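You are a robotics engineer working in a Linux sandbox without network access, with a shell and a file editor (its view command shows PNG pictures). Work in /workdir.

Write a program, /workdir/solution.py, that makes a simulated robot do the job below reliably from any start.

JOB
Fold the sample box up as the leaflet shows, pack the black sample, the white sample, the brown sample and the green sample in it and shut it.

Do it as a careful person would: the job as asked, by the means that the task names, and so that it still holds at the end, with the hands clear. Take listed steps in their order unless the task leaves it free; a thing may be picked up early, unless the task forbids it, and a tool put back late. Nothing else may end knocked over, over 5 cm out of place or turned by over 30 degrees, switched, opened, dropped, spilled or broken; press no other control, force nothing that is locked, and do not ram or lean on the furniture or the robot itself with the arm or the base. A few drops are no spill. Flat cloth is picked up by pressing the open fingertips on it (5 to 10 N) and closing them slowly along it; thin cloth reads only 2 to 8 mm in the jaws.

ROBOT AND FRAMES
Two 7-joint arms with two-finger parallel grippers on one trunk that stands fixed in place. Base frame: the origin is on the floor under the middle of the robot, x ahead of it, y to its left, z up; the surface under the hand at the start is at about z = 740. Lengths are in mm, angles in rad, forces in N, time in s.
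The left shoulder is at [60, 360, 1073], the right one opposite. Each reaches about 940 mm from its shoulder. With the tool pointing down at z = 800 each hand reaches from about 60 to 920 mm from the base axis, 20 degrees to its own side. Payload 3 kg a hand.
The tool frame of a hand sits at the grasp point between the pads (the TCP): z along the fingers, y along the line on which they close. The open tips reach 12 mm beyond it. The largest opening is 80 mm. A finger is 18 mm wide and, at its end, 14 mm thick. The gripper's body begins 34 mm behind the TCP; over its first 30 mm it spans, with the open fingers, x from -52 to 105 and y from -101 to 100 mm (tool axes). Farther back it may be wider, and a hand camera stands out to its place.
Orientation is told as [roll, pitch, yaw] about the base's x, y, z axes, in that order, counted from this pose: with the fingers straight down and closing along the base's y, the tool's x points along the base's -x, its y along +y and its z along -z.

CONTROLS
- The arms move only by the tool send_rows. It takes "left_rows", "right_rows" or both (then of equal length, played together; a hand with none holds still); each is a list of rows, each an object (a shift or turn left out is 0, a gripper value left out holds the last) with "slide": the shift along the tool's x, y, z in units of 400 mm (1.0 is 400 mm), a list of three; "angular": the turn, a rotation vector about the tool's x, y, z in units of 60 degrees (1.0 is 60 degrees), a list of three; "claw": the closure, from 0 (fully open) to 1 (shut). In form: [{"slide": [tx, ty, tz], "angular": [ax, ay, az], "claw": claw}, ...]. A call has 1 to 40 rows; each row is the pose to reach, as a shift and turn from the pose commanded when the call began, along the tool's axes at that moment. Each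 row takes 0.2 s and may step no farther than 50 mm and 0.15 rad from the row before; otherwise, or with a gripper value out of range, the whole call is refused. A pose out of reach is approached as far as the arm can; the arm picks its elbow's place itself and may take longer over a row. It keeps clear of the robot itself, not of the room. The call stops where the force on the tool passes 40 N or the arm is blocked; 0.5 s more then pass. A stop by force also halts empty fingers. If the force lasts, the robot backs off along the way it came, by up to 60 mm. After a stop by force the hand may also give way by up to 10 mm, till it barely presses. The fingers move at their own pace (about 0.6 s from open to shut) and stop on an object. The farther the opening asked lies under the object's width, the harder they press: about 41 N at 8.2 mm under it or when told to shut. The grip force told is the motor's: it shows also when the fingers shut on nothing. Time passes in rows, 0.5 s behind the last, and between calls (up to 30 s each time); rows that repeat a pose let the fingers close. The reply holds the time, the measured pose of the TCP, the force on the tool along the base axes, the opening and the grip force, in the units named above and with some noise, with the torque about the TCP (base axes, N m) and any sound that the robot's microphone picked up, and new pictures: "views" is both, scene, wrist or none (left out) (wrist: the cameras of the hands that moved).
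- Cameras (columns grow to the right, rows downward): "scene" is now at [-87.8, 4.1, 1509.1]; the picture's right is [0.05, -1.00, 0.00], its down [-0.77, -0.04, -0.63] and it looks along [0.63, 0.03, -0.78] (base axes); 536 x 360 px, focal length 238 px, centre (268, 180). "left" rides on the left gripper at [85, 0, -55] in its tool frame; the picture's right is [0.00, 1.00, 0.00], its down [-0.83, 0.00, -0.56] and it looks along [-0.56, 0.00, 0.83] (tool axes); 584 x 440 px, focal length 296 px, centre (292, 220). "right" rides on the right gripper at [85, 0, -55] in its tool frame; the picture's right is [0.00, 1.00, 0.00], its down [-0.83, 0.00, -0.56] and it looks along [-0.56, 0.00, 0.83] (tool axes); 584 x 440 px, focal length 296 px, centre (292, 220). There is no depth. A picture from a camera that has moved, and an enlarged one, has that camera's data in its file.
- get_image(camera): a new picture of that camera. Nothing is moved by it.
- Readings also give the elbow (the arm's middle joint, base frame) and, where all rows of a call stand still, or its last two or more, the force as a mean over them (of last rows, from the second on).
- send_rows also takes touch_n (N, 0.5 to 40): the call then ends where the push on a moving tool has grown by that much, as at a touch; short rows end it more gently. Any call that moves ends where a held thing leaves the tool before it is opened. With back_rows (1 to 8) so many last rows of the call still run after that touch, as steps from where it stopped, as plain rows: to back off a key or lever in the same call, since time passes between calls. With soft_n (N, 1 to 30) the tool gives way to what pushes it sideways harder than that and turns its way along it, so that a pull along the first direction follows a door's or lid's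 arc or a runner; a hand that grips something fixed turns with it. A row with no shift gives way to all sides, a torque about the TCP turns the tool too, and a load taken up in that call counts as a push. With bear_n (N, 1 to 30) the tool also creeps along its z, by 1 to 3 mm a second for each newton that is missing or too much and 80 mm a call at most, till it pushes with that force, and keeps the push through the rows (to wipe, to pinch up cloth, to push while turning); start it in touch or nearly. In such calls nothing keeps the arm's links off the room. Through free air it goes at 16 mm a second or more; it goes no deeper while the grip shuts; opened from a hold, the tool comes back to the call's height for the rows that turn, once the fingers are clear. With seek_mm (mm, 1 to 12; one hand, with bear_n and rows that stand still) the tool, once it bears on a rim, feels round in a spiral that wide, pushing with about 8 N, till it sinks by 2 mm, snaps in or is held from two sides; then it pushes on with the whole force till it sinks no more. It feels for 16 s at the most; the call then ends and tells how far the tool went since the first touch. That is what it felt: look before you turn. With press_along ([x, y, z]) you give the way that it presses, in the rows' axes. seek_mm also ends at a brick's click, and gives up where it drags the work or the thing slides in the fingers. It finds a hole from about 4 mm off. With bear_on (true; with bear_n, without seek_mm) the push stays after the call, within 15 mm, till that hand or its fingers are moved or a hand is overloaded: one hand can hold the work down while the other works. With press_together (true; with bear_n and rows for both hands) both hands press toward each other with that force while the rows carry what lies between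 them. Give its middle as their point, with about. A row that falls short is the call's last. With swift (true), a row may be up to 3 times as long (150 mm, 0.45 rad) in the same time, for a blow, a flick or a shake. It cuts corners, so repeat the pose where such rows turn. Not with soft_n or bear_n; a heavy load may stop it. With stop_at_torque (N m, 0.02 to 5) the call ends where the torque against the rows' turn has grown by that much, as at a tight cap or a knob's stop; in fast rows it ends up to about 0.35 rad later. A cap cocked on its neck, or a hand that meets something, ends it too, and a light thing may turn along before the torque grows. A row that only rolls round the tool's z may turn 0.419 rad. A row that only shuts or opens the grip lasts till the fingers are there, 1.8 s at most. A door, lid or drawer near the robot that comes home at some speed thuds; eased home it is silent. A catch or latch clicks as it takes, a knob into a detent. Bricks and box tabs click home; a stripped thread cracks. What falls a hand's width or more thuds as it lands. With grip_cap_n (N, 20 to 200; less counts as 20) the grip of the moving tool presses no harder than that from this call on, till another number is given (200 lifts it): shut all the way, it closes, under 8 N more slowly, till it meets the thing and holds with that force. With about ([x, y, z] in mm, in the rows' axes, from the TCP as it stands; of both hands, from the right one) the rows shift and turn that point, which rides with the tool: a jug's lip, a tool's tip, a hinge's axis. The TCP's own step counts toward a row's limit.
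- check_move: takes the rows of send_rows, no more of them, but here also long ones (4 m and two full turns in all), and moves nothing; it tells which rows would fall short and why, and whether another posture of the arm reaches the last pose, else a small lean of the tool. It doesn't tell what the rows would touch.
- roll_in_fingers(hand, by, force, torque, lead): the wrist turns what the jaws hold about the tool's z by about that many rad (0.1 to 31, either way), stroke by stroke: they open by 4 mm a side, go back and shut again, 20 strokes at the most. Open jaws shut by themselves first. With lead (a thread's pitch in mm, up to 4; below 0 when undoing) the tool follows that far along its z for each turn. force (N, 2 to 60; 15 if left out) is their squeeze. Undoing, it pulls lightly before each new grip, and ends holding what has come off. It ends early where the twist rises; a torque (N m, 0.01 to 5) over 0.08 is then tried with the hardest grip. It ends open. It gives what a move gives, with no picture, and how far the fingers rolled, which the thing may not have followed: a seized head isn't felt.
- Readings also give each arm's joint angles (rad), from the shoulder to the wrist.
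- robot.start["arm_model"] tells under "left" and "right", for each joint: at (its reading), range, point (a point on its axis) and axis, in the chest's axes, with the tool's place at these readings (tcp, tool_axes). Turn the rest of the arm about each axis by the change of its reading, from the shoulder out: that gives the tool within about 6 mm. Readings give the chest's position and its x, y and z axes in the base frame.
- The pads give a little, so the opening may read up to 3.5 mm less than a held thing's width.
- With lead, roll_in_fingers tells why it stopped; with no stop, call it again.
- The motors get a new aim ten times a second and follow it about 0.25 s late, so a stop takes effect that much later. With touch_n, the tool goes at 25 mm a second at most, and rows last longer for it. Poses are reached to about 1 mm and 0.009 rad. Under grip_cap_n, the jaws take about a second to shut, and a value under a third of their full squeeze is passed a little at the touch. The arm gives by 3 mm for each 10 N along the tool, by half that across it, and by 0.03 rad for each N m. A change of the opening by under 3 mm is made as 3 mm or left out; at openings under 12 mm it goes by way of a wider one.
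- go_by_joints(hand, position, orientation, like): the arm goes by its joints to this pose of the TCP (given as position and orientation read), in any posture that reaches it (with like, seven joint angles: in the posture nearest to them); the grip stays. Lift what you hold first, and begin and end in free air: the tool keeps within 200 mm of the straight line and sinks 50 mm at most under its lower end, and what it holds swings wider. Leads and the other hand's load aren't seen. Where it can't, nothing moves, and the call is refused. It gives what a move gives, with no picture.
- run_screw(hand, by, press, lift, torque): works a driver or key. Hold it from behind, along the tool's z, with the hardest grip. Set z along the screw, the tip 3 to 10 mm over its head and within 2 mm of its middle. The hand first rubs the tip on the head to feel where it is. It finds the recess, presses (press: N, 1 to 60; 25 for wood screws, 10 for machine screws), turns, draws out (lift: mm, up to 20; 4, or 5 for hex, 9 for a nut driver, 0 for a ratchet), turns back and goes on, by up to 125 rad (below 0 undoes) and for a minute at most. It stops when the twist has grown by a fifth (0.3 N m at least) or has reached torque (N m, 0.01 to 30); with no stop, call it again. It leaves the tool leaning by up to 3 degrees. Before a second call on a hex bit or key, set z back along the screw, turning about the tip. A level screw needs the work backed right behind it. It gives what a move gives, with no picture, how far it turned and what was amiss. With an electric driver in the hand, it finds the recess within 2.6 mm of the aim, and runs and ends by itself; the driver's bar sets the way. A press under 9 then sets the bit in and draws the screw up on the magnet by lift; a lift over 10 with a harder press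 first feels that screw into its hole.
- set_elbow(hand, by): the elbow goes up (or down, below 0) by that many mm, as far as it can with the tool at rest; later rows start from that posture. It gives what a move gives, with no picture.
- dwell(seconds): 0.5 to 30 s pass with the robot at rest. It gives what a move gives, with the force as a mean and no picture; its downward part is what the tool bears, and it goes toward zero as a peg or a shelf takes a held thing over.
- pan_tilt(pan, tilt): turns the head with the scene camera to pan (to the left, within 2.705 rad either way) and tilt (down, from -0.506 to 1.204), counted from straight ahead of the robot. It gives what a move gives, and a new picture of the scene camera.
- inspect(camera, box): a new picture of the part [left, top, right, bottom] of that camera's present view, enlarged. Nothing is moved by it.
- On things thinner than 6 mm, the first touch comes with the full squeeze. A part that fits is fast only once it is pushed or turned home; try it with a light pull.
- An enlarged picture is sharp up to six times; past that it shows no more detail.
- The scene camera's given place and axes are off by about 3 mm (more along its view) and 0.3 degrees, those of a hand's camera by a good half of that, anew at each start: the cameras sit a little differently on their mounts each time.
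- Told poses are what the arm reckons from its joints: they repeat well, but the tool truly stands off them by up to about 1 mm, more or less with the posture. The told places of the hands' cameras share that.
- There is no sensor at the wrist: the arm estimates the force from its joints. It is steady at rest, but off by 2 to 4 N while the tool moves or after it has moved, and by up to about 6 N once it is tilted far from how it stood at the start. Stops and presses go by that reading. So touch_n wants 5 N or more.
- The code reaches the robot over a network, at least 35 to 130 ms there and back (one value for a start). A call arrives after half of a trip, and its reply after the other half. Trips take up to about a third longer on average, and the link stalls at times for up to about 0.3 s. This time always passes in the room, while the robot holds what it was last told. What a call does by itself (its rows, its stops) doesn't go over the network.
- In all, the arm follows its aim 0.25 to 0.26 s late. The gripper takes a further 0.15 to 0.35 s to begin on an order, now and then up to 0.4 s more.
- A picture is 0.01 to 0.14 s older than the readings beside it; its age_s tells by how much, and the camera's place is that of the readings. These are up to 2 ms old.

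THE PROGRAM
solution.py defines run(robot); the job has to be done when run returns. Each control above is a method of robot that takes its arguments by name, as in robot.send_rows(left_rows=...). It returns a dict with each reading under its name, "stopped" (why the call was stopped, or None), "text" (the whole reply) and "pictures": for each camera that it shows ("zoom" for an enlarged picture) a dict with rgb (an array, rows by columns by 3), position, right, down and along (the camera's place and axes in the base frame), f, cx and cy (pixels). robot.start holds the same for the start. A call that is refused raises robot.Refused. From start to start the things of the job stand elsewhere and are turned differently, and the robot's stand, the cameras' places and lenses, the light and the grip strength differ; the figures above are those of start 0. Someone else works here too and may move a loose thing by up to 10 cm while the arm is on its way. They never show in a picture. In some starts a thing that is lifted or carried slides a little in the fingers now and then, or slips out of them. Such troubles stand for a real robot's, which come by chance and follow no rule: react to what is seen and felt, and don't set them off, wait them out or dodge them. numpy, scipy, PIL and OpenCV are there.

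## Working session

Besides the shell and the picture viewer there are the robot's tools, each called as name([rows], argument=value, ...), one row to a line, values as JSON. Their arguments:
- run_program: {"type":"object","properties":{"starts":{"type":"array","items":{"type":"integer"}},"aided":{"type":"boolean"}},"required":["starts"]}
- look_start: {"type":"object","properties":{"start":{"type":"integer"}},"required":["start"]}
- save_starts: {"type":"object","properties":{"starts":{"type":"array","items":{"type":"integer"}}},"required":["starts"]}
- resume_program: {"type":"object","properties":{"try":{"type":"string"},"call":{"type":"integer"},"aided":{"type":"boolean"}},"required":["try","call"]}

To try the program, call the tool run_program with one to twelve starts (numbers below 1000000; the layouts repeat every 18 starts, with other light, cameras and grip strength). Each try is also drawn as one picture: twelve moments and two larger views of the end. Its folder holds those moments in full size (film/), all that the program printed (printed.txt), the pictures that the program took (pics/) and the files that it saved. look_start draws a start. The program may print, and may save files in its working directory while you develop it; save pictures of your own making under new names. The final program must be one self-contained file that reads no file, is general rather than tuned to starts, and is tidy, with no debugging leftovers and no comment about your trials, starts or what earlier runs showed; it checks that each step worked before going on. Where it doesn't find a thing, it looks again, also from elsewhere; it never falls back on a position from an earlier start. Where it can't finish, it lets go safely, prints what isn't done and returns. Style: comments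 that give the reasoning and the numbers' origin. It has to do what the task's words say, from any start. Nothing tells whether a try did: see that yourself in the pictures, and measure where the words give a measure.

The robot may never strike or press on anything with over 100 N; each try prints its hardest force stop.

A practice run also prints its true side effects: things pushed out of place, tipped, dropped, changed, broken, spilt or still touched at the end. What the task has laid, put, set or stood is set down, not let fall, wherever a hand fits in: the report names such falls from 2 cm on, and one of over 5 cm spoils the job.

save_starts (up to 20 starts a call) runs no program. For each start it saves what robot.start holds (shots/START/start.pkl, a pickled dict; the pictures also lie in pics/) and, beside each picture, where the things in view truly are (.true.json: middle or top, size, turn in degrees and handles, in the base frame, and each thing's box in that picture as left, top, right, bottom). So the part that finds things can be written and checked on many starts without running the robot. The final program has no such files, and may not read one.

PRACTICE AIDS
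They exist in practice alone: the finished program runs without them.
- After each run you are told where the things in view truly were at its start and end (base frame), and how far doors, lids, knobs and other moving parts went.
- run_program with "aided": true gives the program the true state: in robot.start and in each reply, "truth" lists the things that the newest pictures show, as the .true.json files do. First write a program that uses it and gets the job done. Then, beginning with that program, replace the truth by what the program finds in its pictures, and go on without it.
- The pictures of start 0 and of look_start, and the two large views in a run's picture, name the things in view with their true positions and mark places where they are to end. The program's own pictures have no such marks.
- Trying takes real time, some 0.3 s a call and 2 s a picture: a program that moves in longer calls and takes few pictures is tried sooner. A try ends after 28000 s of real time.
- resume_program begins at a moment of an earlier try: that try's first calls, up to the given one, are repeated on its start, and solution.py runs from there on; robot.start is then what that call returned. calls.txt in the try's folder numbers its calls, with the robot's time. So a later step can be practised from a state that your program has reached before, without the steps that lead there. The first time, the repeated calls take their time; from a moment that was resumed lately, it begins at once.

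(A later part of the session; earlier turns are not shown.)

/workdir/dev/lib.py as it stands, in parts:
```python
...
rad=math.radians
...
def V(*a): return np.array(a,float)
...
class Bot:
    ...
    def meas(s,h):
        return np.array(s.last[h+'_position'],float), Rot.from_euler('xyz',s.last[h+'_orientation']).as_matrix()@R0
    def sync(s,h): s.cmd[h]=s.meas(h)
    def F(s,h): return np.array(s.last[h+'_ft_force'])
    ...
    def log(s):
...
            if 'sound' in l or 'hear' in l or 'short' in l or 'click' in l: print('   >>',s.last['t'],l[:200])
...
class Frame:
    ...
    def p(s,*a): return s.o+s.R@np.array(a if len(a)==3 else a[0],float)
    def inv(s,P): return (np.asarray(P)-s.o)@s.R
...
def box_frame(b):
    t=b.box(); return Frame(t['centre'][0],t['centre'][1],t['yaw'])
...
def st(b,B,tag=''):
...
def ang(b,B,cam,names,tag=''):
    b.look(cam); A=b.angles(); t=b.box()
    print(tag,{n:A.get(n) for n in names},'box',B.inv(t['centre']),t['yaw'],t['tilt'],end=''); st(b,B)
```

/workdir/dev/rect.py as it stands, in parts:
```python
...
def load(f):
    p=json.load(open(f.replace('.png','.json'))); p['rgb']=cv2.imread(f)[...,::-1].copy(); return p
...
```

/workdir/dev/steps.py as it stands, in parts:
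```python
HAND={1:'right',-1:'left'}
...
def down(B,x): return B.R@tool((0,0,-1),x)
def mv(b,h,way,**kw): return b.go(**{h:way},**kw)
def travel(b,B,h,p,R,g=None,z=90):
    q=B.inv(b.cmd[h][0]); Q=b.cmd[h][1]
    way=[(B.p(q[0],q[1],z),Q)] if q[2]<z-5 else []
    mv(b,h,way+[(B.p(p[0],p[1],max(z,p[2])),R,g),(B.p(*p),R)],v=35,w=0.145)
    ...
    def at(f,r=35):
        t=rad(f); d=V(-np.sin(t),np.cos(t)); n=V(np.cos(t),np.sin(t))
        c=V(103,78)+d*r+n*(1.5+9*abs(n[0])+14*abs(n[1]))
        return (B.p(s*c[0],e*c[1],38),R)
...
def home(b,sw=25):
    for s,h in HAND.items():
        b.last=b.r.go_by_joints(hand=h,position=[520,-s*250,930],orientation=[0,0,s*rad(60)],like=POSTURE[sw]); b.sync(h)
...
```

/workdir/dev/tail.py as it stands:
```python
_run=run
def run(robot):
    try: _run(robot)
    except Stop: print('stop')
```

```bash
cd /workdir && cat dev/lib.py && cat dev/steps.py && cat dev/e5.py dev/e7.py dev/mk.sh
```

```text
import numpy as np, cv2, json, math
from scipy.spatial.transform import Rotation as Rot, Slerp
np.set_printoptions(precision=1,suppress=True,linewidth=150)
R0=np.diag([-1.,1,-1])
rad=math.radians
def Rz(d): return Rot.from_euler('z',d,degrees=True).as_matrix()
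def Rx(d): return Rot.from_euler('x',d,degrees=True).as_matrix()
def Ry(d): return Rot.from_euler('y',d,degrees=True).as_matrix()
def V(*a): return np.array(a,float)
class Stop(Exception): pass
class Bot:
    def __init__(s,robot):
        s.r=robot; s.last=robot.start; s.cmd={}; s.gap={}
        for h in('left','right'):
            s.sync(h); s.gap[h]=s.last[h+'_gripper_width']
        s.truth=robot.start.get('truth')
    def meas(s,h):
        return np.array(s.last[h+'_position'],float), Rot.from_euler('xyz',s.last[h+'_orientation']).as_matrix()@R0
    def sync(s,h): s.cmd[h]=s.meas(h)
    def F(s,h): return np.array(s.last[h+'_ft_force'])
    def rows(s,h,poses):
        p0,Q0=s.cmd[h]; out=[]
        for p,R,g in poses:
            d={'slide':(Q0.T@(p-p0)/400).tolist(),'angular':(Rot.from_matrix(Q0.T@R).as_rotvec()/(np.pi/3)).tolist()}
            if g is not None: d['claw']=float(np.clip(1-g/80,0,1))
            out.append(d)
        return out
    def go(s,left=None,right=None,v=40,w=0.13,hold=0,**kw):
        """waypoints (p,R[,gap]); both lists have equal length when both given"""
        W={h:x for h,x in(('left',left),('right',right)) if x is not None}
        for h in W:
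            if isinstance(W[h],tuple): W[h]=[W[h]]
        n=max(len(x) for x in W.values())
        P={h:[] for h in W}; cur={h:s.cmd[h] for h in W}
        for i in range(n):
            tg={h:W[h][min(i,len(W[h])-1)] for h in W}
            k=1
            for h in W:
                k=max(k,math.ceil(np.linalg.norm(tg[h][0]-cur[h][0])/v-1e-6),math.ceil(Rot.from_matrix(cur[h][1].T@tg[h][1]).magnitude()/w-1e-6))
            for h in W:
                rv=Rot.from_matrix(cur[h][1].T@tg[h][1]).as_rotvec()
                g=tg[h][2] if len(tg[h])>2 else None
                for j in range(1,k+1):
                    P[h].append((cur[h][0]+(tg[h][0]-cur[h][0])*j/k,cur[h][1]@Rot.from_rotvec(rv*j/k).as_matrix(),g))
                cur[h]=tg[h][:2]
        for h in W: P[h]+=[P[h][-1]]*hold
        N=len(next(iter(P.values())))
        for a in range(0,N,40):
            args={h+'_rows':s.rows(h,P[h][a:a+40]) for h in W}
            s.last=s.r.send_rows(**args,**kw)
            s.log()
            if s.last['stopped'] or 'bear_n' in kw or 'soft_n' in kw:
                if s.last['stopped']: print('STOPPED',s.last['stopped'])
                for h in (('left','right') if s.last['stopped'] else W): s.sync(h)
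                if s.last['stopped']:
                    if 'touch_n' in kw: return s.last
                    raise Stop()
            else:
                for h in W: s.cmd[h]=P[h][a:a+40][-1][:2]
        return s.last
    def log(s):
        if type(s.r).__name__!='Mock':
            with open('log.txt','a') as f: f.write(json.dumps({k:(v.tolist() if hasattr(v,'tolist') else v) for k,v in s.last.items() if k not in('pictures','truth')})+'\n')
        for l in s.last['text'].split('\n'):
            if 'sound' in l or 'hear' in l or 'short' in l or 'click' in l: print('   >>',s.last['t'],l[:200])
    def look(s,cam,box=None):
        r=s.r.inspect(camera=cam,box=[float(x) for x in box]) if box is not None else s.r.get_image(camera=cam)
        s.truth=r.get('truth')
        return r['pictures']['zoom' if box is not None else cam]
    def zoom(s,cam,pts,pic=None):
        pic=pic or s.r.start['pictures'].get('scene') or s.look('scene')
        q=proj(pic,np.array(pts)); H,Wd=pic['rgb'].shape[:2]
        return s.look(cam,[max(0,q[:,0].min()),max(0,q[:,1].min()),min(Wd,q[:,0].max()),min(H,q[:,1].max())])
    def things(s):
        t=s.truth
        if isinstance(t,dict): t=t.get('things',t)
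        return t
    def angles(s):
        return {t['name'][11:]:t['now'] for t in s.things() if 'now' in t}
    def box(s):
        t=[t for t in s.things() if t['name']=='sample box'][0]
        return t
def proj(pic,P):
    d=np.asarray(P,float)-np.array(pic['position'])
    z=d@np.array(pic['along'])
    return np.stack([pic['cx']+pic['f']*(d@np.array(pic['right']))/z,pic['cy']+pic['f']*(d@np.array(pic['down']))/z],-1)
class Frame:
    def __init__(s,x,y,yaw,z=740.): s.o=V(x,y,z); s.yaw=yaw; s.R=Rz(yaw)
    def p(s,*a): return s.o+s.R@np.array(a if len(a)==3 else a[0],float)
    def inv(s,P): return (np.asarray(P)-s.o)@s.R
def tool(z,x):
    z=np.array(z,float); z/=np.linalg.norm(z); x=np.array(x,float); x=x-z*(x@z); x/=np.linalg.norm(x)
    return np.stack([x,np.cross(z,x),z],1)
def box_frame(b):
    t=b.box(); return Frame(t['centre'][0],t['centre'][1],t['yaw'])
def rep(b,B,tag,pts=None,cam='scene'):
    if cam=='scene':
        pts=pts or [B.p(u,v,z) for u in(-150,150) for v in(-180,200) for z in(0,60)]
        b.zoom('scene',pts)
    else: b.look(cam)
    t=b.box()
    print('##',tag,'box',B.inv(t['centre']),t['yaw'],t['tilt'],{k:v for k,v in b.angles().items()})
    st(b,B)
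def st(b,B,tag=''):
    print('  ',tag,' | '.join('%s %s F%s g%.1f'%(h[0],B.inv(b.meas(h)[0]),b.F(h)@B.R,b.last[h+'_gripper_width']) for h in('left','right')))
def ang(b,B,cam,names,tag=''):
    b.look(cam); A=b.angles(); t=b.box()
    print(tag,{n:A.get(n) for n in names},'box',B.inv(t['centre']),t['yaw'],t['tilt'],end=''); st(b,B)
HAND={1:'right',-1:'left'}
def tag(b,t):
    if type(b.r).__name__=='Mock': b.r.tag=t
def down(B,x): return B.R@tool((0,0,-1),x)
def mv(b,h,way,**kw): return b.go(**{h:way},**kw)
def travel(b,B,h,p,R,g=None,z=90):
    q=B.inv(b.cmd[h][0]); Q=b.cmd[h][1]
    way=[(B.p(q[0],q[1],z),Q)] if q[2]<z-5 else []
    mv(b,h,way+[(B.p(p[0],p[1],max(z,p[2])),R,g),(B.p(*p),R)],v=35,w=0.145)
def hold(b,B,s,u,v,n=20,x=None):
    h=HAND[s]; R=down(B,x or (s,0,0))
    travel(b,B,h,(u,v,21),R,0)
    mv(b,h,[(B.p(u,v,z),R) for z in(18,16.5,15,13.5,15-n*0.35)],v=3)
def fold(b,B,s,hinge,out,L,peak,x,secs=4):
    h=HAND[s]; R=down(B,x); o=V(*out,0); H=V(*hinge,0); up=V(0,0,1)
    at=lambda d,z:(B.p(H+o*(d+14)+up*(z+12)),R)
    travel(b,B,h,B.inv(at(L+5,6)[0]),R,0)
    mv(b,h,[at(L+5,z) for z in(3,2,1,0,-1,-2)],v=4)
    z0=B.inv(b.meas(h)[0])[2]-12; st(b,B,'table')
    H=H+up*z0
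    mv(b,h,[at(L+5,1.0),at(L-6,1.0)],v=3)
    d=(B.inv(b.meas(h)[0])-H)@o-14; st(b,B,'edge %.1f'%d)
    way=[]
    for a in range(0,71,7):
        r=d-4.5+max(0,a-35)/12; way.append(at(r*np.cos(rad(a)),max(1.0,r*np.sin(rad(a))+0.5)))
    def face(a,r=L-11):
        t=rad(a); return at(r*np.cos(t)+1.5*np.sin(t),1.5+r*np.sin(t)-1.5*np.cos(t))
    way.append(at(L*0.36,L*0.7))
    way+=[face(a) for a in np.linspace(90,peak,7)]
    mv(b,h,way,v=5)
    ang(b,B,h,['left side','right side','left back ear','right back ear'],'peak'); b.r.dwell(seconds=secs)
    mv(b,h,[face(a) for a in np.linspace(peak,60,6)],v=12)
def ear(b,B,s,e,peak=140):
    h=HAND[s]; R=down(B,(s,0,0))
    def at(f,r=35):
        t=rad(f); d=V(-np.sin(t),np.cos(t)); n=V(np.cos(t),np.sin(t))
        c=V(103,78)+d*r+n*(1.5+9*abs(n[0])+14*abs(n[1]))
        return (B.p(s*c[0],e*c[1],38),R)
    travel(b,B,h,(s*138,e*113,38),R,0)
    mv(b,h,[at(f) for f in np.linspace(0,peak,12)],v=12)
    
    mv(b,h,[at(f) for f in np.linspace(peak,65,5)],v=15)
def show(b,B,t):
    b.zoom('scene',[B.p(u,v,z) for u in(-150,150) for v in(-180,200) for z in(0,60)])
    x=b.box(); print('##',t,B.inv(x['centre']),x['yaw'],x['tilt'],b.angles())
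def part1(b,B):
    tag(b,'R'); hold(b,B,-1,-70,20); fold(b,B,1,(101.3,-15),(1,0),44,147,(0,-1,0),9)
    tag(b,'L'); hold(b,B,1,70,20); fold(b,B,-1,(-101.3,-15),(-1,0),44,147,(0,-1,0),9)
    tag(b,'Le'); ear(b,B,-1,1); ear(b,B,-1,-1)
    tag(b,'Re'); hold(b,B,-1,-70,10); ear(b,B,1,1); ear(b,B,1,-1)
    travel(b,B,'right',(200,-130,100),down(B,(1,0,0)))
    travel(b,B,'left',(-200,0,100),down(B,(-1,0,0)))
    show(b,B,'ears')
POSTURE={15:[-1.32, 0.26, 1.54, 2.46, -0.4, 0.71, -0.52],25:[-1.32, 0.43, 1.54, 2.44, -0.62, 0.79, -0.37],35:[-1.32, 0.6, 1.55, 2.42, -0.81, 0.89, -0.24],45:[-1.32, 0.77, 1.57, 2.4, -0.96, 1.02, -0.14]}
def home(b,sw=25):
    for s,h in HAND.items():
        b.last=b.r.go_by_joints(hand=h,position=[520,-s*250,930],orientation=[0,0,s*rad(60)],like=POSTURE[sw]); b.sync(h)
def e2(a): return V(np.cos(rad(a)),np.sin(rad(a)))
def roll(b,B,u=18,dbg=True,phase=0):
    h='right'; R=down(B,(1,0,0)); G=30; z0=0.7; dx=0
    N=['front wall','wall top','inner wall','left side','right side','left front ear','right front ear']
    def A(t):
        if dbg:
            b.look('right'); a=b.angles(); x=b.box(); print(t,[a.get(n) for n in N],B.inv(x['centre']),x['yaw'],end=''); st(b,B)
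    at=lambda x,z,g=G:(B.p(u,-81.5-x-dx-14-g/2,z+12+z0),R,g)
    pad=lambda x,z,g:(B.p(u,-81.5-x-dx+g/2,z+12+z0),R,g)
    def push(w,t,v=5):
        mv(b,h,w,v=v,touch_n=14); A(t)
        if b.last['stopped']: raise Stop()
    if phase<1:
        travel(b,B,h,B.inv(at(97,6)[0]),R,G)
        mv(b,h,[at(97,z) for z in(3,2,1,0,-1,-2)],v=4)
        z0=B.inv(b.meas(h)[0])[2]-12; st(b,B,'table')
        mv(b,h,[at(97,1),at(85.5,1)],v=3)
        d=-81.5-B.inv(b.meas(h)[0])[1]-14-G/2; st(b,B,'edge %.1f'%d); dx=d-90.8
        arc=lambda a,r:at(r*np.cos(rad(a)),max(1,r*np.sin(rad(a))+0.5))
        push([arc(a,87.6) for a in range(0,37,3)],'A36')
        mv(b,h,[arc(a,87.6) for a in(28,20,14)]+[at(98,15),at(98,8)],v=8); A('rest')
        mv(b,h,[at(98,3),at(93,2)],v=4)
        face=lambda a,r:at(r*np.cos(rad(a)),max(2,1.5+r*np.sin(rad(a))-9))
        push([face(a,87.5) for a in range(6,31,6)]+[at(66,48),at(55,55),at(36,60)],'30,55')
        push([at(25,65),at(14,69),at(-9.5,70)],'70,55')
        push([at(-18,68),at(-26.8,65)],'85,55')
    if phase<2:
        push([at(-33,52.5)],'86,75')
        push([at(-36,46)],'86,85')
    for x,z in((-38,42),(-41,36),(-41.5,26),(-41.5,15)):
        push([at(x,z)],z)
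    for g in(24,16,10,6):
        mv(b,h,[pad(2,13,g)],v=6,hold=1); A(g)
    mv(b,h,[pad(8.5,13,24)],hold=1); mv(b,h,[pad(8.5,60,24)],v=20); A('out')
def run(robot):
    b=Bot(robot); B=box_frame(b)
    home(b,35)
    part1(b,B); B=box_frame(b)
    hold(b,B,-1,-55,40,n=23,x=(-np.sin(rad(35)),np.cos(rad(35)),0)); tag(b,'roll')
    roll(b,B)
def run(robot):
    b=Bot(robot); B=Frame(428.5,20,-91.7)
    hold(b,B,-1,-55,40,n=23,x=(-np.sin(rad(35)),np.cos(rad(35)),0)); tag(b,'roll')
    roll(b,B)
#!/bin/bash
cd /workdir/dev; cat "$@" tail.py > ../solution.py; python3 -m py_compile ../solution.py
```

```bash
cd /workdir && ls runs | tail -5 && cat runs/029_start16/calls.txt | cut -c1-220 && cat runs/029_start16/log.txt | cut -c1-220 | tail -20
```

```text
025_start16
026_start16
027_start16
028_start16
029_start16
1 3.2 s go_by_joints
2 6.7 s go_by_joints
3 9.1 s send_rows
4 10.8 s send_rows
5 13.6 s send_rows
6 15.4 s send_rows
7 17.2 s send_rows
8 23.4 s send_rows
9 23.4 s get_image
10 33.0 s dwell
11 34.8 s send_rows
12 38.4 s send_rows
13 40.2 s send_rows
14 44.2 s send_rows
15 45.8 s send_rows
{"stopped": null, "text": "t: 9.1\nleft_position: [449.5, 88.9, 759.8]\nleft_orientation: [0.005, -0.003, -1.602]\nleft_ft_force: [-0.8, -0.2, 2.6]\nleft_ft_torque: [-0.12, -0.17, 0.18]\nleft_gripper_width: 0.0\nleft_fin
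{"stopped": null, "text": "t: 10.8\nleft_position: [449.1, 88.6, 754.6]\nleft_orientation: [0.007, -0.002, -1.602]\nleft_ft_force: [-2.4, 4.1, 22.2]\nleft_ft_torque: [-0.04, 0.07, 0.12]\nleft_gripper_width: 0.0\nleft_fin
{"stopped": null, "text": "t: 13.6\nleft_position: [449.1, 88.5, 754.6]\nleft_orientation: [0.007, -0.002, -1.602]\nleft_ft_force: [-2.7, 4.0, 23.0]\nleft_ft_torque: [-0.04, 0.08, 0.12]\nleft_gripper_width: 0.0\nleft_fin
{"stopped": null, "text": "t: 15.4\nleft_position: [449.2, 88.4, 754.6]\nleft_orientation: [0.007, -0.002, -1.602]\nleft_ft_force: [-1.6, 3.4, 21.9]\nleft_ft_torque: [-0.04, 0.09, 0.12]\nleft_gripper_width: 0.0\nleft_fin
{"stopped": null, "text": "t: 17.2\nleft_position: [449.2, 88.4, 754.6]\nleft_orientation: [0.007, -0.002, -1.602]\nleft_ft_force: [-1.9, 3.6, 22.1]\nleft_ft_torque: [-0.02, 0.09, 0.09]\nleft_gripper_width: 0.0\nleft_fin
{"stopped": null, "text": "t: 23.4\nleft_position: [449.5, 89.0, 754.6]\nleft_orientation: [0.007, -0.002, -1.604]\nleft_ft_force: [-2.0, 5.2, 22.8]\nleft_ft_torque: [-0.02, 0.1, 0.04]\nleft_gripper_width: 0.0\nleft_fing
{"stopped": null, "text": "t: 34.8\nleft_position: [449.7, 88.7, 754.6]\nleft_orientation: [0.007, -0.002, -1.604]\nleft_ft_force: [-2.1, 4.4, 22.4]\nleft_ft_torque: [-0.02, 0.1, 0.04]\nleft_gripper_width: 0.0\nleft_fing
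{"stopped": null, "text": "t: 38.4\nleft_position: [449.7, 88.6, 754.6]\nleft_orientation: [0.007, -0.004, -1.604]\nleft_ft_force: [-2.3, 3.6, 22.7]\nleft_ft_torque: [-0.03, 0.08, 0.04]\nleft_gripper_width: 0.0\nleft_fin
{"stopped": null, "text": "t: 40.2\nleft_position: [449.8, 88.6, 754.6]\nleft_orientation: [0.007, -0.002, -1.604]\nleft_ft_force: [-1.2, 3.4, 21.6]\nleft_ft_torque: [-0.04, 0.08, 0.05]\nleft_gripper_width: 0.0\nleft_fin
{"stopped": null, "text": "t: 44.2\nleft_position: [417.2, 183.4, 757.3]\nleft_orientation: [0.003, -0.005, -0.033]\nleft_ft_force: [1.4, -1.1, -0.8]\nleft_ft_torque: [-0.05, 0.16, -0.04]\nleft_gripper_width: 0.0\nleft_f
{"stopped": "stopped in row 5 (left hand): the force on the tool passed its limit at 49 N (the readings are from after the stop); the commanded pose is now the measured one", "text": "t: 45.8\nleft_position: [416.9, 184.
```

```bash
cd /workdir && python3 - <<'E'
import json
for l in open('runs/029_start16/log.txt').readlines()[-3:]:
    d=json.loads(l); print(d['text']); print('---')
E
cat runs/029_start16/printed.txt | tail -20; ls runs/029_start16 runs/029_start16/film
```

```text
t: 40.2
left_position: [449.8, 88.6, 754.6]
left_orientation: [0.007, -0.002, -1.604]
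left_ft_force: [-1.2, 3.4, 21.6]
left_ft_torque: [-0.04, 0.08, 0.05]
left_gripper_width: 0.0
left_finger_force: 25.8
left_joint angles: [-0.473, 0.843, 0.925, 2.32, -1.285, 0.67, -0.145]
left_elbow: [329.0, 424.2, 1245.9]
right_position: [442.3, -50.6, 755.9]
right_orientation: [0.0, 0.0, 1.533]
right_ft_force: [-0.9, -5.0, 18.9]
right_ft_torque: [0.0, 0.33, -0.03]
right_gripper_width: 0.0
right_finger_force: 24.7
right_joint angles: [-0.346, 0.836, 0.895, 2.269, -1.213, 0.667, -0.052]
right_elbow: [334.9, -389.9, 1247.1]
right joints allow a turn about the tool's z of: [3.665, -3.665]
chest position: [-0.7, -0.2, 1073.0]
chest axes: [[1.0, 0.0, 0.0007], [0.0, 1.0, 0.0001], [-0.0007, -0.0001, 1.0]]
head pan, tilt: [-0.229, 0.909]
---
t: 44.2
left_position: [417.2, 183.4, 757.3]
left_orientation: [0.003, -0.005, -0.033]
left_ft_force: [1.4, -1.1, -0.8]
left_ft_torque: [-0.05, 0.16, -0.04]
left_gripper_width: 0.0
left_finger_force: 26.1
left_joint angles: [-0.454, 0.536, 0.686, 2.564, -1.183, 0.361, 1.285]
left_elbow: [277.0, 408.1, 1312.1]
right_position: [442.4, -50.4, 755.9]
right_orientation: [0.002, 0.0, 1.534]
right_ft_force: [-1.8, -5.4, 20.2]
right_ft_torque: [-0.03, 0.36, -0.01]
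right_gripper_width: 0.0
right_finger_force: 25.3
right_joint angles: [-0.344, 0.836, 0.897, 2.269, -1.211, 0.667, -0.054]
right_elbow: [334.9, -389.9, 1247.1]
left joints allow a turn about the tool's z of: [4.887, -2.443]
chest position: [-0.3, -0.2, 1073.0]
chest axes: [[1.0, 0.0, 0.0003], [0.0, 1.0, 0.0001], [-0.0003, -0.0001, 1.0]]
head pan, tilt: [-0.229, 0.909]
---
t: 45.8
left_position: [416.9, 184.0, 752.1]
left_orientation: [0.003, -0.005, -0.031]
left_ft_force: [2.2, -0.2, -0.7]
left_ft_torque: [-0.09, 0.21, -0.1]
left_gripper_width: 0.0
left_finger_force: 0.1
left_joint angles: [-0.436, 0.548, 0.665, 2.557, -1.208, 0.356, 1.306]
left_elbow: [281.1, 406.9, 1309.1]
right_position: [442.4, -50.3, 756.1]
right_orientation: [0.003, 0.0, 1.532]
right_ft_force: [0.7, -0.5, 3.3]
right_ft_torque: [0.1, 0.25, 0.0]
right_gripper_width: 0.0
right_finger_force: 24.7
right_joint angles: [-0.346, 0.836, 0.897, 2.269, -1.208, 0.667, -0.056]
right_elbow: [334.9, -389.9, 1247.1]
left joints allow a turn about the tool's z of: [5.061, -2.443]
chest position: [0.1, -0.0, 1073.1]
chest axes: [[1.0, 0.0, 0.0001], [0.0, 1.0, 0.0], [-0.0001, 0.0, 1.0]]
head pan, tilt: [-0.229, 0.909]
stops so far: 1, the hardest at 49 N
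stopped in row 5 (left hand): the force on the tool passed its limit at 49 N (the readings are from after the stop); the commanded pose is now the measured one
---
   table l [-69.2  20.8  14.6] F[-3.3 -1.7 21.9] g0.0 | r [164.2 -16.5  12.9] F[ 1.9 -0.2  5.8] g0.0
   edge 41.1 l [-69.2  20.8  14.6] F[-3.5 -2.  22.1] g0.0 | r [156.4 -16.   14.9] F[9.8 1.3 1.9] g0.0
peak {'left side': 0.0, 'right side': 137.3, 'left back ear': 0.0, 'right back ear': -4.9} box [-1. -0.  1.] -92.0 0    l [-69.8  21.1  14.6] F[-5.1 -2.2 22.8] g0.0 | r [ 88.8 -15.5  37.6] F[3.  0.7 7.5] g0.0
STOPPED stopped in row 5 (left hand): the force on the tool passed its limit at 49 N (the readings are from after the stop); the commanded pose is now the measured one
stop
runs/029_start16:
calls.txt
film
film.png
log.txt
pics
printed.txt
solution.py

runs/029_start16/film:
00_0s.png
01_7s.png
02_7s.png
03_14s.png
04_23s.png
05_23s.png
06_33s.png
07_33s.png
08_38s.png
09_44s.png
10_44s.png
11_46s.png
```

View /workdir/start0/pics/000_scene.png

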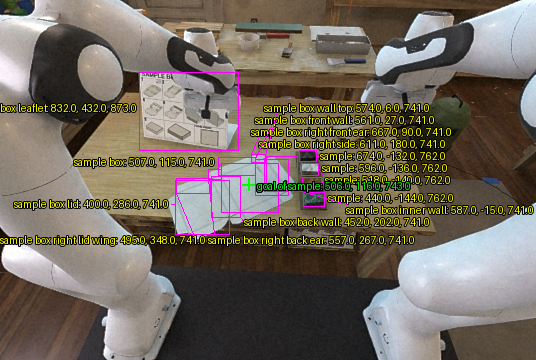

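```bash
cd /workdir && python3 - <<'E'
import json,glob
for i in range(18):
    t=json.load(open(glob.glob(f'shots/{i}/pics/*scene.true.json')[0]))
    if isinstance(t,dict): t=t.get('things',t)
    print(i,[x['centre'][2] for x in t if x['name']=='sample box'],end=' ')
E
cd dev && python3 - <<'E'
s=open('steps.py').read()
s=s.replace("""    travel(b,B,h,B.inv(at(L+5,6)[0]),R,0)
    mv(b,h,[at(L+5,z) for z in(3,2,1,0,-1,-2)],v=4)
    z0=B.inv(b.meas(h)[0])[2]-12; st(b,B,'table')
    H=H+up*z0
    mv(b,h,[at(L+5,1.0),at(L-6,1.0)],v=3)
""","""    travel(b,B,h,B.inv(at(L-20,9)[0]),R,0)
    mv(b,h,[at(L-20,z) for z in(6,5,4,3,2,1)],v=4)
    z0=B.inv(b.meas(h)[0])[2]-15; st(b,B,'card')
    H=H+up*z0
    mv(b,h,[at(L-20,8),at(L+5,8),at(L+5,4),at(L+5,2),at(L+5,1.2)],v=12)
    mv(b,h,[at(L-6,1.2)],v=3)
""")
s=s.replace("max(1.0,r*np.sin(rad(a))+0.5)","max(1.2,r*np.sin(rad(a))+0.5)")
s=s.replace("147,(0,-1,0),9)","147,(0,-1,0),25)")
s=s.replace("""        travel(b,B,h,B.inv(at(97,6)[0]),R,G)
        mv(b,h,[at(97,z) for z in(3,2,1,0,-1,-2)],v=4)
        z0=B.inv(b.meas(h)[0])[2]-12; st(b,B,'table')
        mv(b,h,[at(97,1),at(85.5,1)],v=3)
""","""        travel(b,B,h,B.inv(at(70,9)[0]),R,G)
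        mv(b,h,[at(70,z) for z in(6,5,4,3,2,1,0.5)],v=4)
        z0=B.inv(b.meas(h)[0])[2]-15; st(b,B,'card')
        mv(b,h,[at(70,8),at(97,8),at(97,4),at(97,2),at(97,1.2)],v=12)
        mv(b,h,[at(85.5,1.2)],v=3)
""")
open('steps.py','w').write(s)
E
./mk.sh lib.py steps.py e5.py
```

```text
0 [741.0] 1 [741.0] 2 [741.0] 3 [741.0] 4 [741.0] 5 [741.0] 6 [741.0] 7 [741.0] 8 [741.0] 9 [741.0] 10 [741.0] 11 [741.0] 12 [741.0] 13 [741.0] 14 [741.0] 15 [741.0] 16 [741.0] 17 [741.0] 
```

run_program(starts=[16], aided=true)

```text
start 16: the program ran to its end; ended at 68 s after 19 calls; force stops 1, the hardest at 40 N; side effects: sample box is still touched; picture: runs/030_start16/film.png
truly, at the start (base frame, mm): sample box middle [426.0, 20.0, 741.0], turned -92.0 degrees; sample middle [435.0, -222.0, 762.0], turned -98.0 degrees; sample box inside top [428.0, 20.0, 743.0], turned -92.0 degrees; sample middle [512.0, -236.0, 762.0], turned -105.0 degrees; sample middle [589.0, -250.0, 762.0], turned -103.0 degrees; sample middle [665.0, -265.0, 762.0], turned -96.0 degrees; sample board middle [550.0, -243.0, 746.0], turned -101.0 degrees; sample box left lid wing middle [634.0, 127.0, 741.0], turned to 0.0 degrees (shut 90.0, open 0.0); sample box lid middle [627.0, 14.0, 741.0], turned to 0.0 degrees (shut 90.0, open 0.0); sample box lid flap middle [721.0, 11.0, 741.0], turned to 0.0 degrees (shut 90.0, open 0.0); sample box left back ear middle [532.0, 140.0, 741.0], turned to 0.0 degrees (shut 90.0, open 0.0); sample box right side middle [422.0, -103.0, 741.0], turned to 0.0 degrees (shut 90.0, open 0.0); sample box back wall middle [529.0, 17.0, 741.0], turned to -0.0 degrees (shut 90.0, open 0.0); sample box right front ear middle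 [317.0, -99.0, 741.0], turned to -0.0 degrees (shut 90.0, open 0.0); box leaflet middle [741.0, 409.0, 873.0], turned -82.0 degrees; sample box right back ear middle [525.0, -106.0, 741.0], turned to 0.0 degrees (shut 90.0, open 0.0)
truly, at the end (base frame, mm): sample box middle [427.0, 15.0, 741.0], turned -92.0 degrees; sample middle [435.0, -222.0, 762.0], turned -98.0 degrees; sample box inside top [429.0, 15.0, 743.0], turned -92.0 degrees; sample middle [665.0, -265.0, 762.0], turned -96.0 degrees; sample box left side middle [431.0, 139.0, 742.0], turned to 1.0 degrees (shut 90.0, open 0.0); sample box right side middle [424.0, -108.0, 742.0], turned to 1.1 degrees (shut 90.0, open 0.0); sample box left front ear middle [325.0, 141.0, 742.0], turned to 0.0 degrees (shut 90.0, open 0.0); sample box right back ear middle [526.0, -110.0, 742.0], turned to 0.1 degrees (shut 90.0, open 0.0); sample box back wall middle [530.0, 12.0, 741.0], turned to 0.0 degrees (shut 90.0, open 0.0); sample box left back ear middle [533.0, 135.0, 742.0], turned to 0.0 degrees (shut 90.0, open 0.0); sample box right front ear middle [318.0, -105.0, 742.0], turned to 0.0 degrees (shut 90.0, open 0.0); sample box front wall middle [324.0, 18.0, 742.0], turned to 0.0 degrees (shut 90.0, open 0.0); sample box wall top middle [299.0, 19.0, 742.0], turned to -0.0 degrees (shut 90.0, open 0.0); sample box inner wall middle [275.0, 20.0, 742.0], turned to -0.0 degrees (shut 90.0, open 0.0); sample box right lid wing middle [628.0, -104.0, 742.0], turned to 0.2 degrees (shut 90.0, open 0.0); sample box lid middle [628.0, 10.0, 742.0], turned to -0.0 degrees (shut 90.0, open 0.0)
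truly, parts that move: sample box left lid wing turns from 90 (shut) to 0 (open) degrees: 0 at the start, 0 to 0 on the way, 0 at the end; sample box lid turns from 90 (shut) to 0 (open) degrees: 0 at the start, 0 to 0 on the way, -0 at the end; sample box lid flap turns from 90 (shut) to 0 (open) degrees: 0 at the start, 0 to 0 on the way, 0 at the end; sample box left back ear turns from 90 (shut) to 0 (open) degrees: 0 at the start, 0 to 0 on the way, 0 at the end; sample box right side turns from 90 (shut) to 0 (open) degrees: 0 at the start, 0 to 1.1 on the way, 1.1 at the end; sample box back wall turns from 90 (shut) to 0 (open) degrees: -0 at the start, -0 to -0 on the way, 0 at the end; sample box right front ear turns from 90 (shut) to 0 (open) degrees: -0 at the start, -0 to -0 on the way, 0 at the end; sample box right back ear turns from 90 (shut) to 0 (open) degrees: 0 at the start, 0 to 0.1 on the way, 0.1 at the end
   card l [-69.3  20.8  14.6] F[-3.6 -2.3 22.2] g0.0 | r [138.7 -16.4  15.9] F[ 0.6 -1.8  8.2] g0.0
   edge 38.2 l [-69.2  20.8  14.6] F[-2.8 -1.6 20.4] g0.0 | r [153.5 -16.1  15.5] F[ 2.3 -0.9  3.6] g0.0
peak {'left side': 0.0, 'right side': -0.0, 'left back ear': 0.0, 'right back ear': 0.1} box [0. 0. 1.] -92.0 0    l [-69.   20.9  14.6] F[-2.9 -2.2 22.6] g0.0 | r [ 88.3 -16.1  34.6] F[-0.5  1.7 -1.1] g0.0
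   card l [-138.9  -14.6   14.8] F[-1.  -0.4  8.2] g0.0 | r [69.4 19.1 15.8] F[ 4.9 -1.1 18.8] g0.0
   edge 41.5 l [-156.8  -14.5   12.4] F[-11.6  -2.    3.1] g0.0 | r [69.3 19.2 15.8] F[ 5.  -0.9 18.8] g0.0
STOPPED stopped in row 5 (right hand): the force on the tool passed its limit at 40 N (the readings are from after the stop); the commanded pose is now the measured one
stop
```

```bash
cd /workdir && cat > dev/lg.py <<'E'
import json,sys,glob,numpy as np
sys.path.insert(0,'/workdir/dev')
from lib import *
run=sorted(glob.glob('/workdir/runs/*'))[-1] if sys.argv[1]=='last' else glob.glob('/workdir/runs/%s*'%sys.argv[1])[0]
B=Frame(*[float(x) for x in sys.argv[2].split(',')])
L=[json.loads(l) for l in open(run+'/log.txt')]
a=int(sys.argv[3]) if len(sys.argv)>3 else -5
b=int(sys.argv[4]) if len(sys.argv)>4 else None
for d in L[a:b]:
    print(d['t'],' | '.join('%s %s F%s'%(h[0],B.inv(d[h+'_position']),np.array(d[h+'_ft_force'])@B.R) for h in('left','right')),(d['stopped'] or '')[:40])
E
python3 dev/lg.py last 426,20,-92 -6; echo; python3 dev/lg.py 020 426,20,-92 0 14; cat runs/030_start16/calls.txt | tail -5
```

```text
57.7 l [-68.6  21.1  14.5] F[-0.8 -1.2 20.9] | r [69.6 19.  15.8] F[ 4.9 -0.8 18.1] 
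61.5 l [-138.7  -14.5   20.9] F[ 1.4 -1.   2.2] | r [69.4 19.1 15.8] F[ 5.1 -1.5 19.6] 
63.2 l [-138.9  -14.6   14.8] F[-1.  -0.4  8.2] | r [69.4 19.1 15.8] F[ 4.9 -1.1 18.8] 
65.2 l [-163.3  -13.7   12.5] F[-0.9 -0.7  0.3] | r [69.3 19.2 15.8] F[ 4.8 -1.1 18.8] 
66.6 l [-156.8  -14.5   12.4] F[-11.6  -2.    3.1] | r [69.3 19.2 15.8] F[ 5.  -0.9 18.8] 
68.0 l [-154.3  -14.1   18. ] F[0.7 0.4 0. ] | r [70.1 19.9 16.2] F[0.1 2.2 1.9] stopped in row 5 (right hand): the force

9.1 l [-69.7  21.1  19.8] F[ 0.2 -0.8  2.6] | r [266.9 103.6 190. ] F[-0.7  0.7  0.2] 
10.8 l [-69.4  20.7  14.6] F[-4.  -2.5 22.2] | r [266.8 103.3 190.2] F[0.2 0.5 0.1] 
13.7 l [-69.3  20.7  14.6] F[-3.5 -3.  22.8] | r [163.2 -16.3  19. ] F[-0.3  0.2  1.3] 
15.5 l [-69.3  20.8  14.6] F[-3.7 -2.8 23.6] | r [163.7 -16.5  12.9] F[0.3 1.2 5.6] 
17.3 l [-69.2  20.8  14.6] F[-3.5 -2.2 22. ] | r [156.2 -16.9  14.6] F[9.3 0.4 1.4] 
22.3 l [-70.5  21.4  14.7] F[-6.  -3.2 22.1] | r [ 88.4 -15.6  39. ] F[3.2 0.8 5.3] 
28.6 l [-70.3  21.5  14.7] F[-4.8 -1.9 19.8] | r [131.4 -16.   42.9] F[-0.7  1.3  0.2] 
32.2 l [-70.1  21.6  14.7] F[-4.4 -2.6 21.3] | r [70.  18.6 21.2] F[ 0.5  0.  -1.5] 
34.0 l [-70.   21.6  14.7] F[-4.7 -1.6 21. ] | r [69.6 18.7 15.8] F[ 4.4 -2.1 20.5] 
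38.1 l [-163.8  -14.5   17.9] F[-0.2 -0.   1.8] | r [69.4 18.9 15.8] F[ 4.  -1.8 20.3] 
39.9 l [-164.   -14.8   12. ] F[-3.2 -4.  12.5] | r [69.3 18.9 15.8] F[ 4.2 -1.6 20.5] 
41.5 l [-157.   -14.5   12.4] F[-13.2  -1.5   3.4] | r [70.  19.2 15.9] F[ 6.3 -0.9 20.7] 
46.5 l [-90.  -14.   36.2] F[-5.3 -0.5  8.2] | r [70.9 19.6 15.7] F[ 7.3 -0.2 20.8] 
52.8 l [-132.   -14.1   40.6] F[ 0.1 -1.2  1. ] | r [70.6 19.7 15.7] F[ 7.6 -0.4 21.3] 
15 61.5 s send_rows
16 63.2 s send_rows
17 65.2 s send_rows
18 66.6 s send_rows
19 68.0 s send_rows
```

View /workdir/runs/030_start16/film.png

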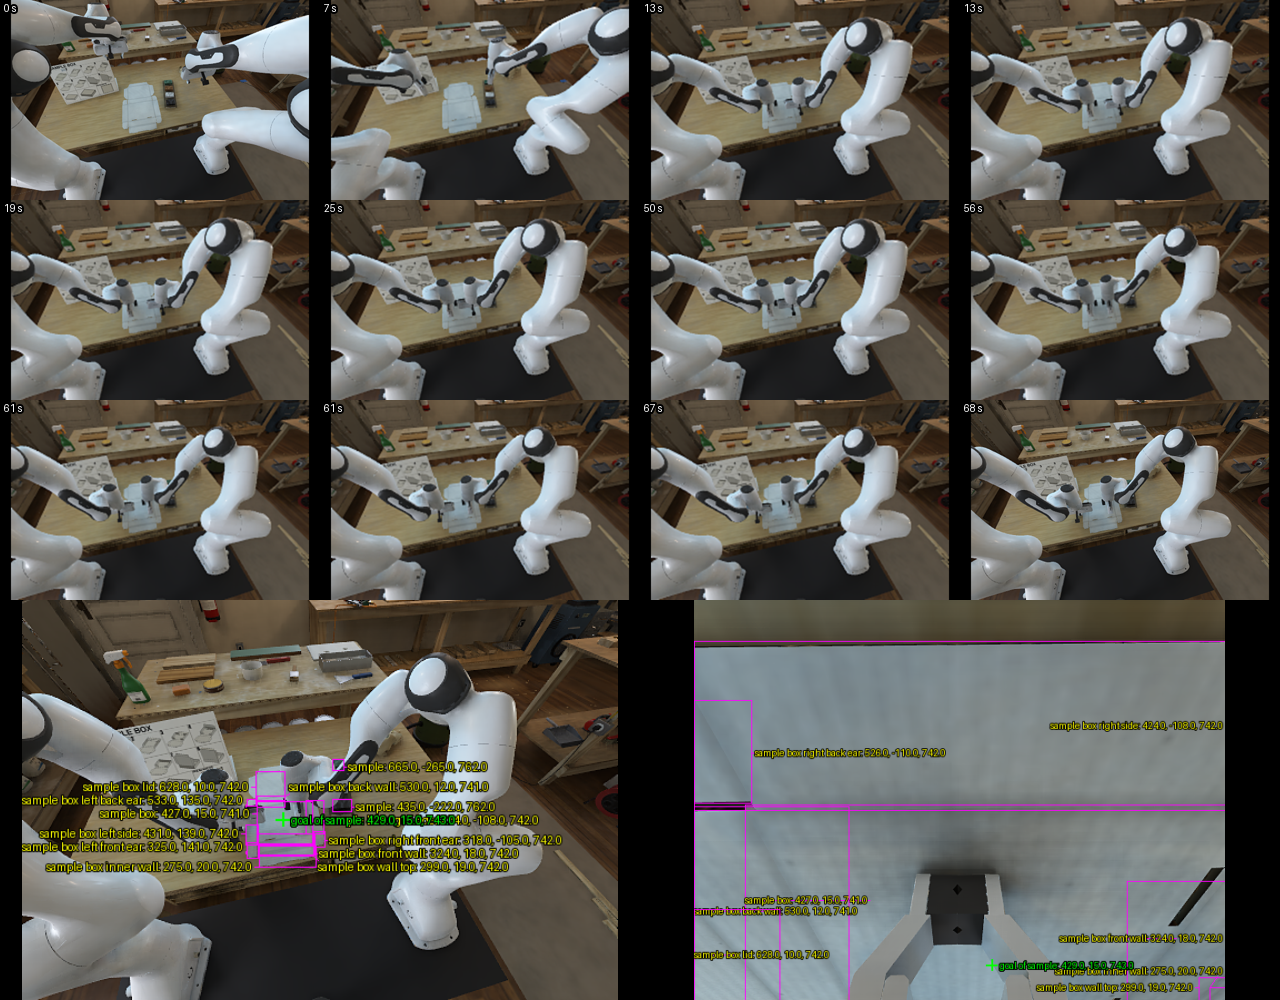

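```bash
cd /workdir/dev && cat > s2.py <<'E'
def press(b,B,s,u,v,n=28,x=None):
    h=HAND[s]; R=down(B,x or (s,0,0))
    travel(b,B,h,(u,v,20),R,0)
    mv(b,h,[(B.p(u,v,z),R) for z in(18,17,16,15,14,13)],v=3)
    mv(b,h,[b.cmd[h]],hold=6,bear_n=n,bear_on=True); st(b,B,'press')
def seat(b,B,h,at,L,n):
    """at(d,z): pose for finger face at distance d from the hinge, tip z over the table"""
    pos=lambda: at.inv(b.meas(h)[0])
    travel(b,B,h,B.inv(at(L-20,8)[0]),at(0,0)[1],at.gap)
    mv(b,h,[at(L-20,z) for z in(6,5,4,3,2,1)],v=4)
    z0=pos()[1]-3; st(b,B,'card')
    z=z0+1.6
    mv(b,h,[at(L-20,z0+7),at(L+9,z0+7),at(L+9,z0+3),at(L+7,z)],v=12)
    for d in(L+4.5,L+2):
        print('   hover',pos()-V(0,z0))
        z+=z0+0.9-pos()[1]
        mv(b,h,[at(d,z)])
    print('   hover',pos()-V(0,z0))
    z+=0.7*(z0+0.9-pos()[1])
    f0=b.F(h); d=L-3.5
    for i in range(4):
        mv(b,h,[at(d,z)],v=3,hold=1)
        N=(b.F(h)-f0)@(B.R@at.o); print('   push',round(d,1),pos()-V(0,z0),round(N,1),f0@B.R)
        if N>n-1.5: break
        d-=min(2.5,(n-N)/3)
    return d,z,z0
class Edge:
    def __init__(s,B,hinge,out,x,gap=0):
        s.B=B; s.H=V(*hinge,0); s.o=V(*out,0); s.R=down(B,x); s.gap=gap; s.t=14+gap/2
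    def __call__(s,d,z): return (s.B.p(s.H+s.o*(d+s.t)+V(0,0,z+12)),s.R)
    def inv(s,P):
        q=s.B.inv(P)-s.H; return V(q@s.o-s.t,q[2]-12)
def trial(b,B,s,E,L,n,name):
    h=HAND[s]
    d,z,z0=seat(b,B,h,E,L,n)
    mv(b,h,[E(d*np.cos(rad(a)),z+d*np.sin(rad(a))) for a in(3,6,9,12)])
    ang(b,B,h,[name],'N=%d'%n)
    mv(b,h,[E(L+6,z0+12),E(L+6,z0+20)],v=6)
def run(robot):
    b=Bot(robot); B=box_frame(b)
    home(b,35)
    for s,name in((1,'right side'),(-1,'left side')):
        press(b,B,-s,-s*70,20)
        E=Edge(B,(s*101.3,-15),(s,0),(0,-1,0))
        for n in(4,6,9): trial(b,B,s,E,42,n,name)
        h=HAND[-s]; p,R=b.cmd[h]; mv(b,h,[(p+V(0,0,20),R)]); st(b,B,'up')
        b.sync(h)
E
./mk.sh lib.py steps.py s2.py
```

```text
(no output)
```

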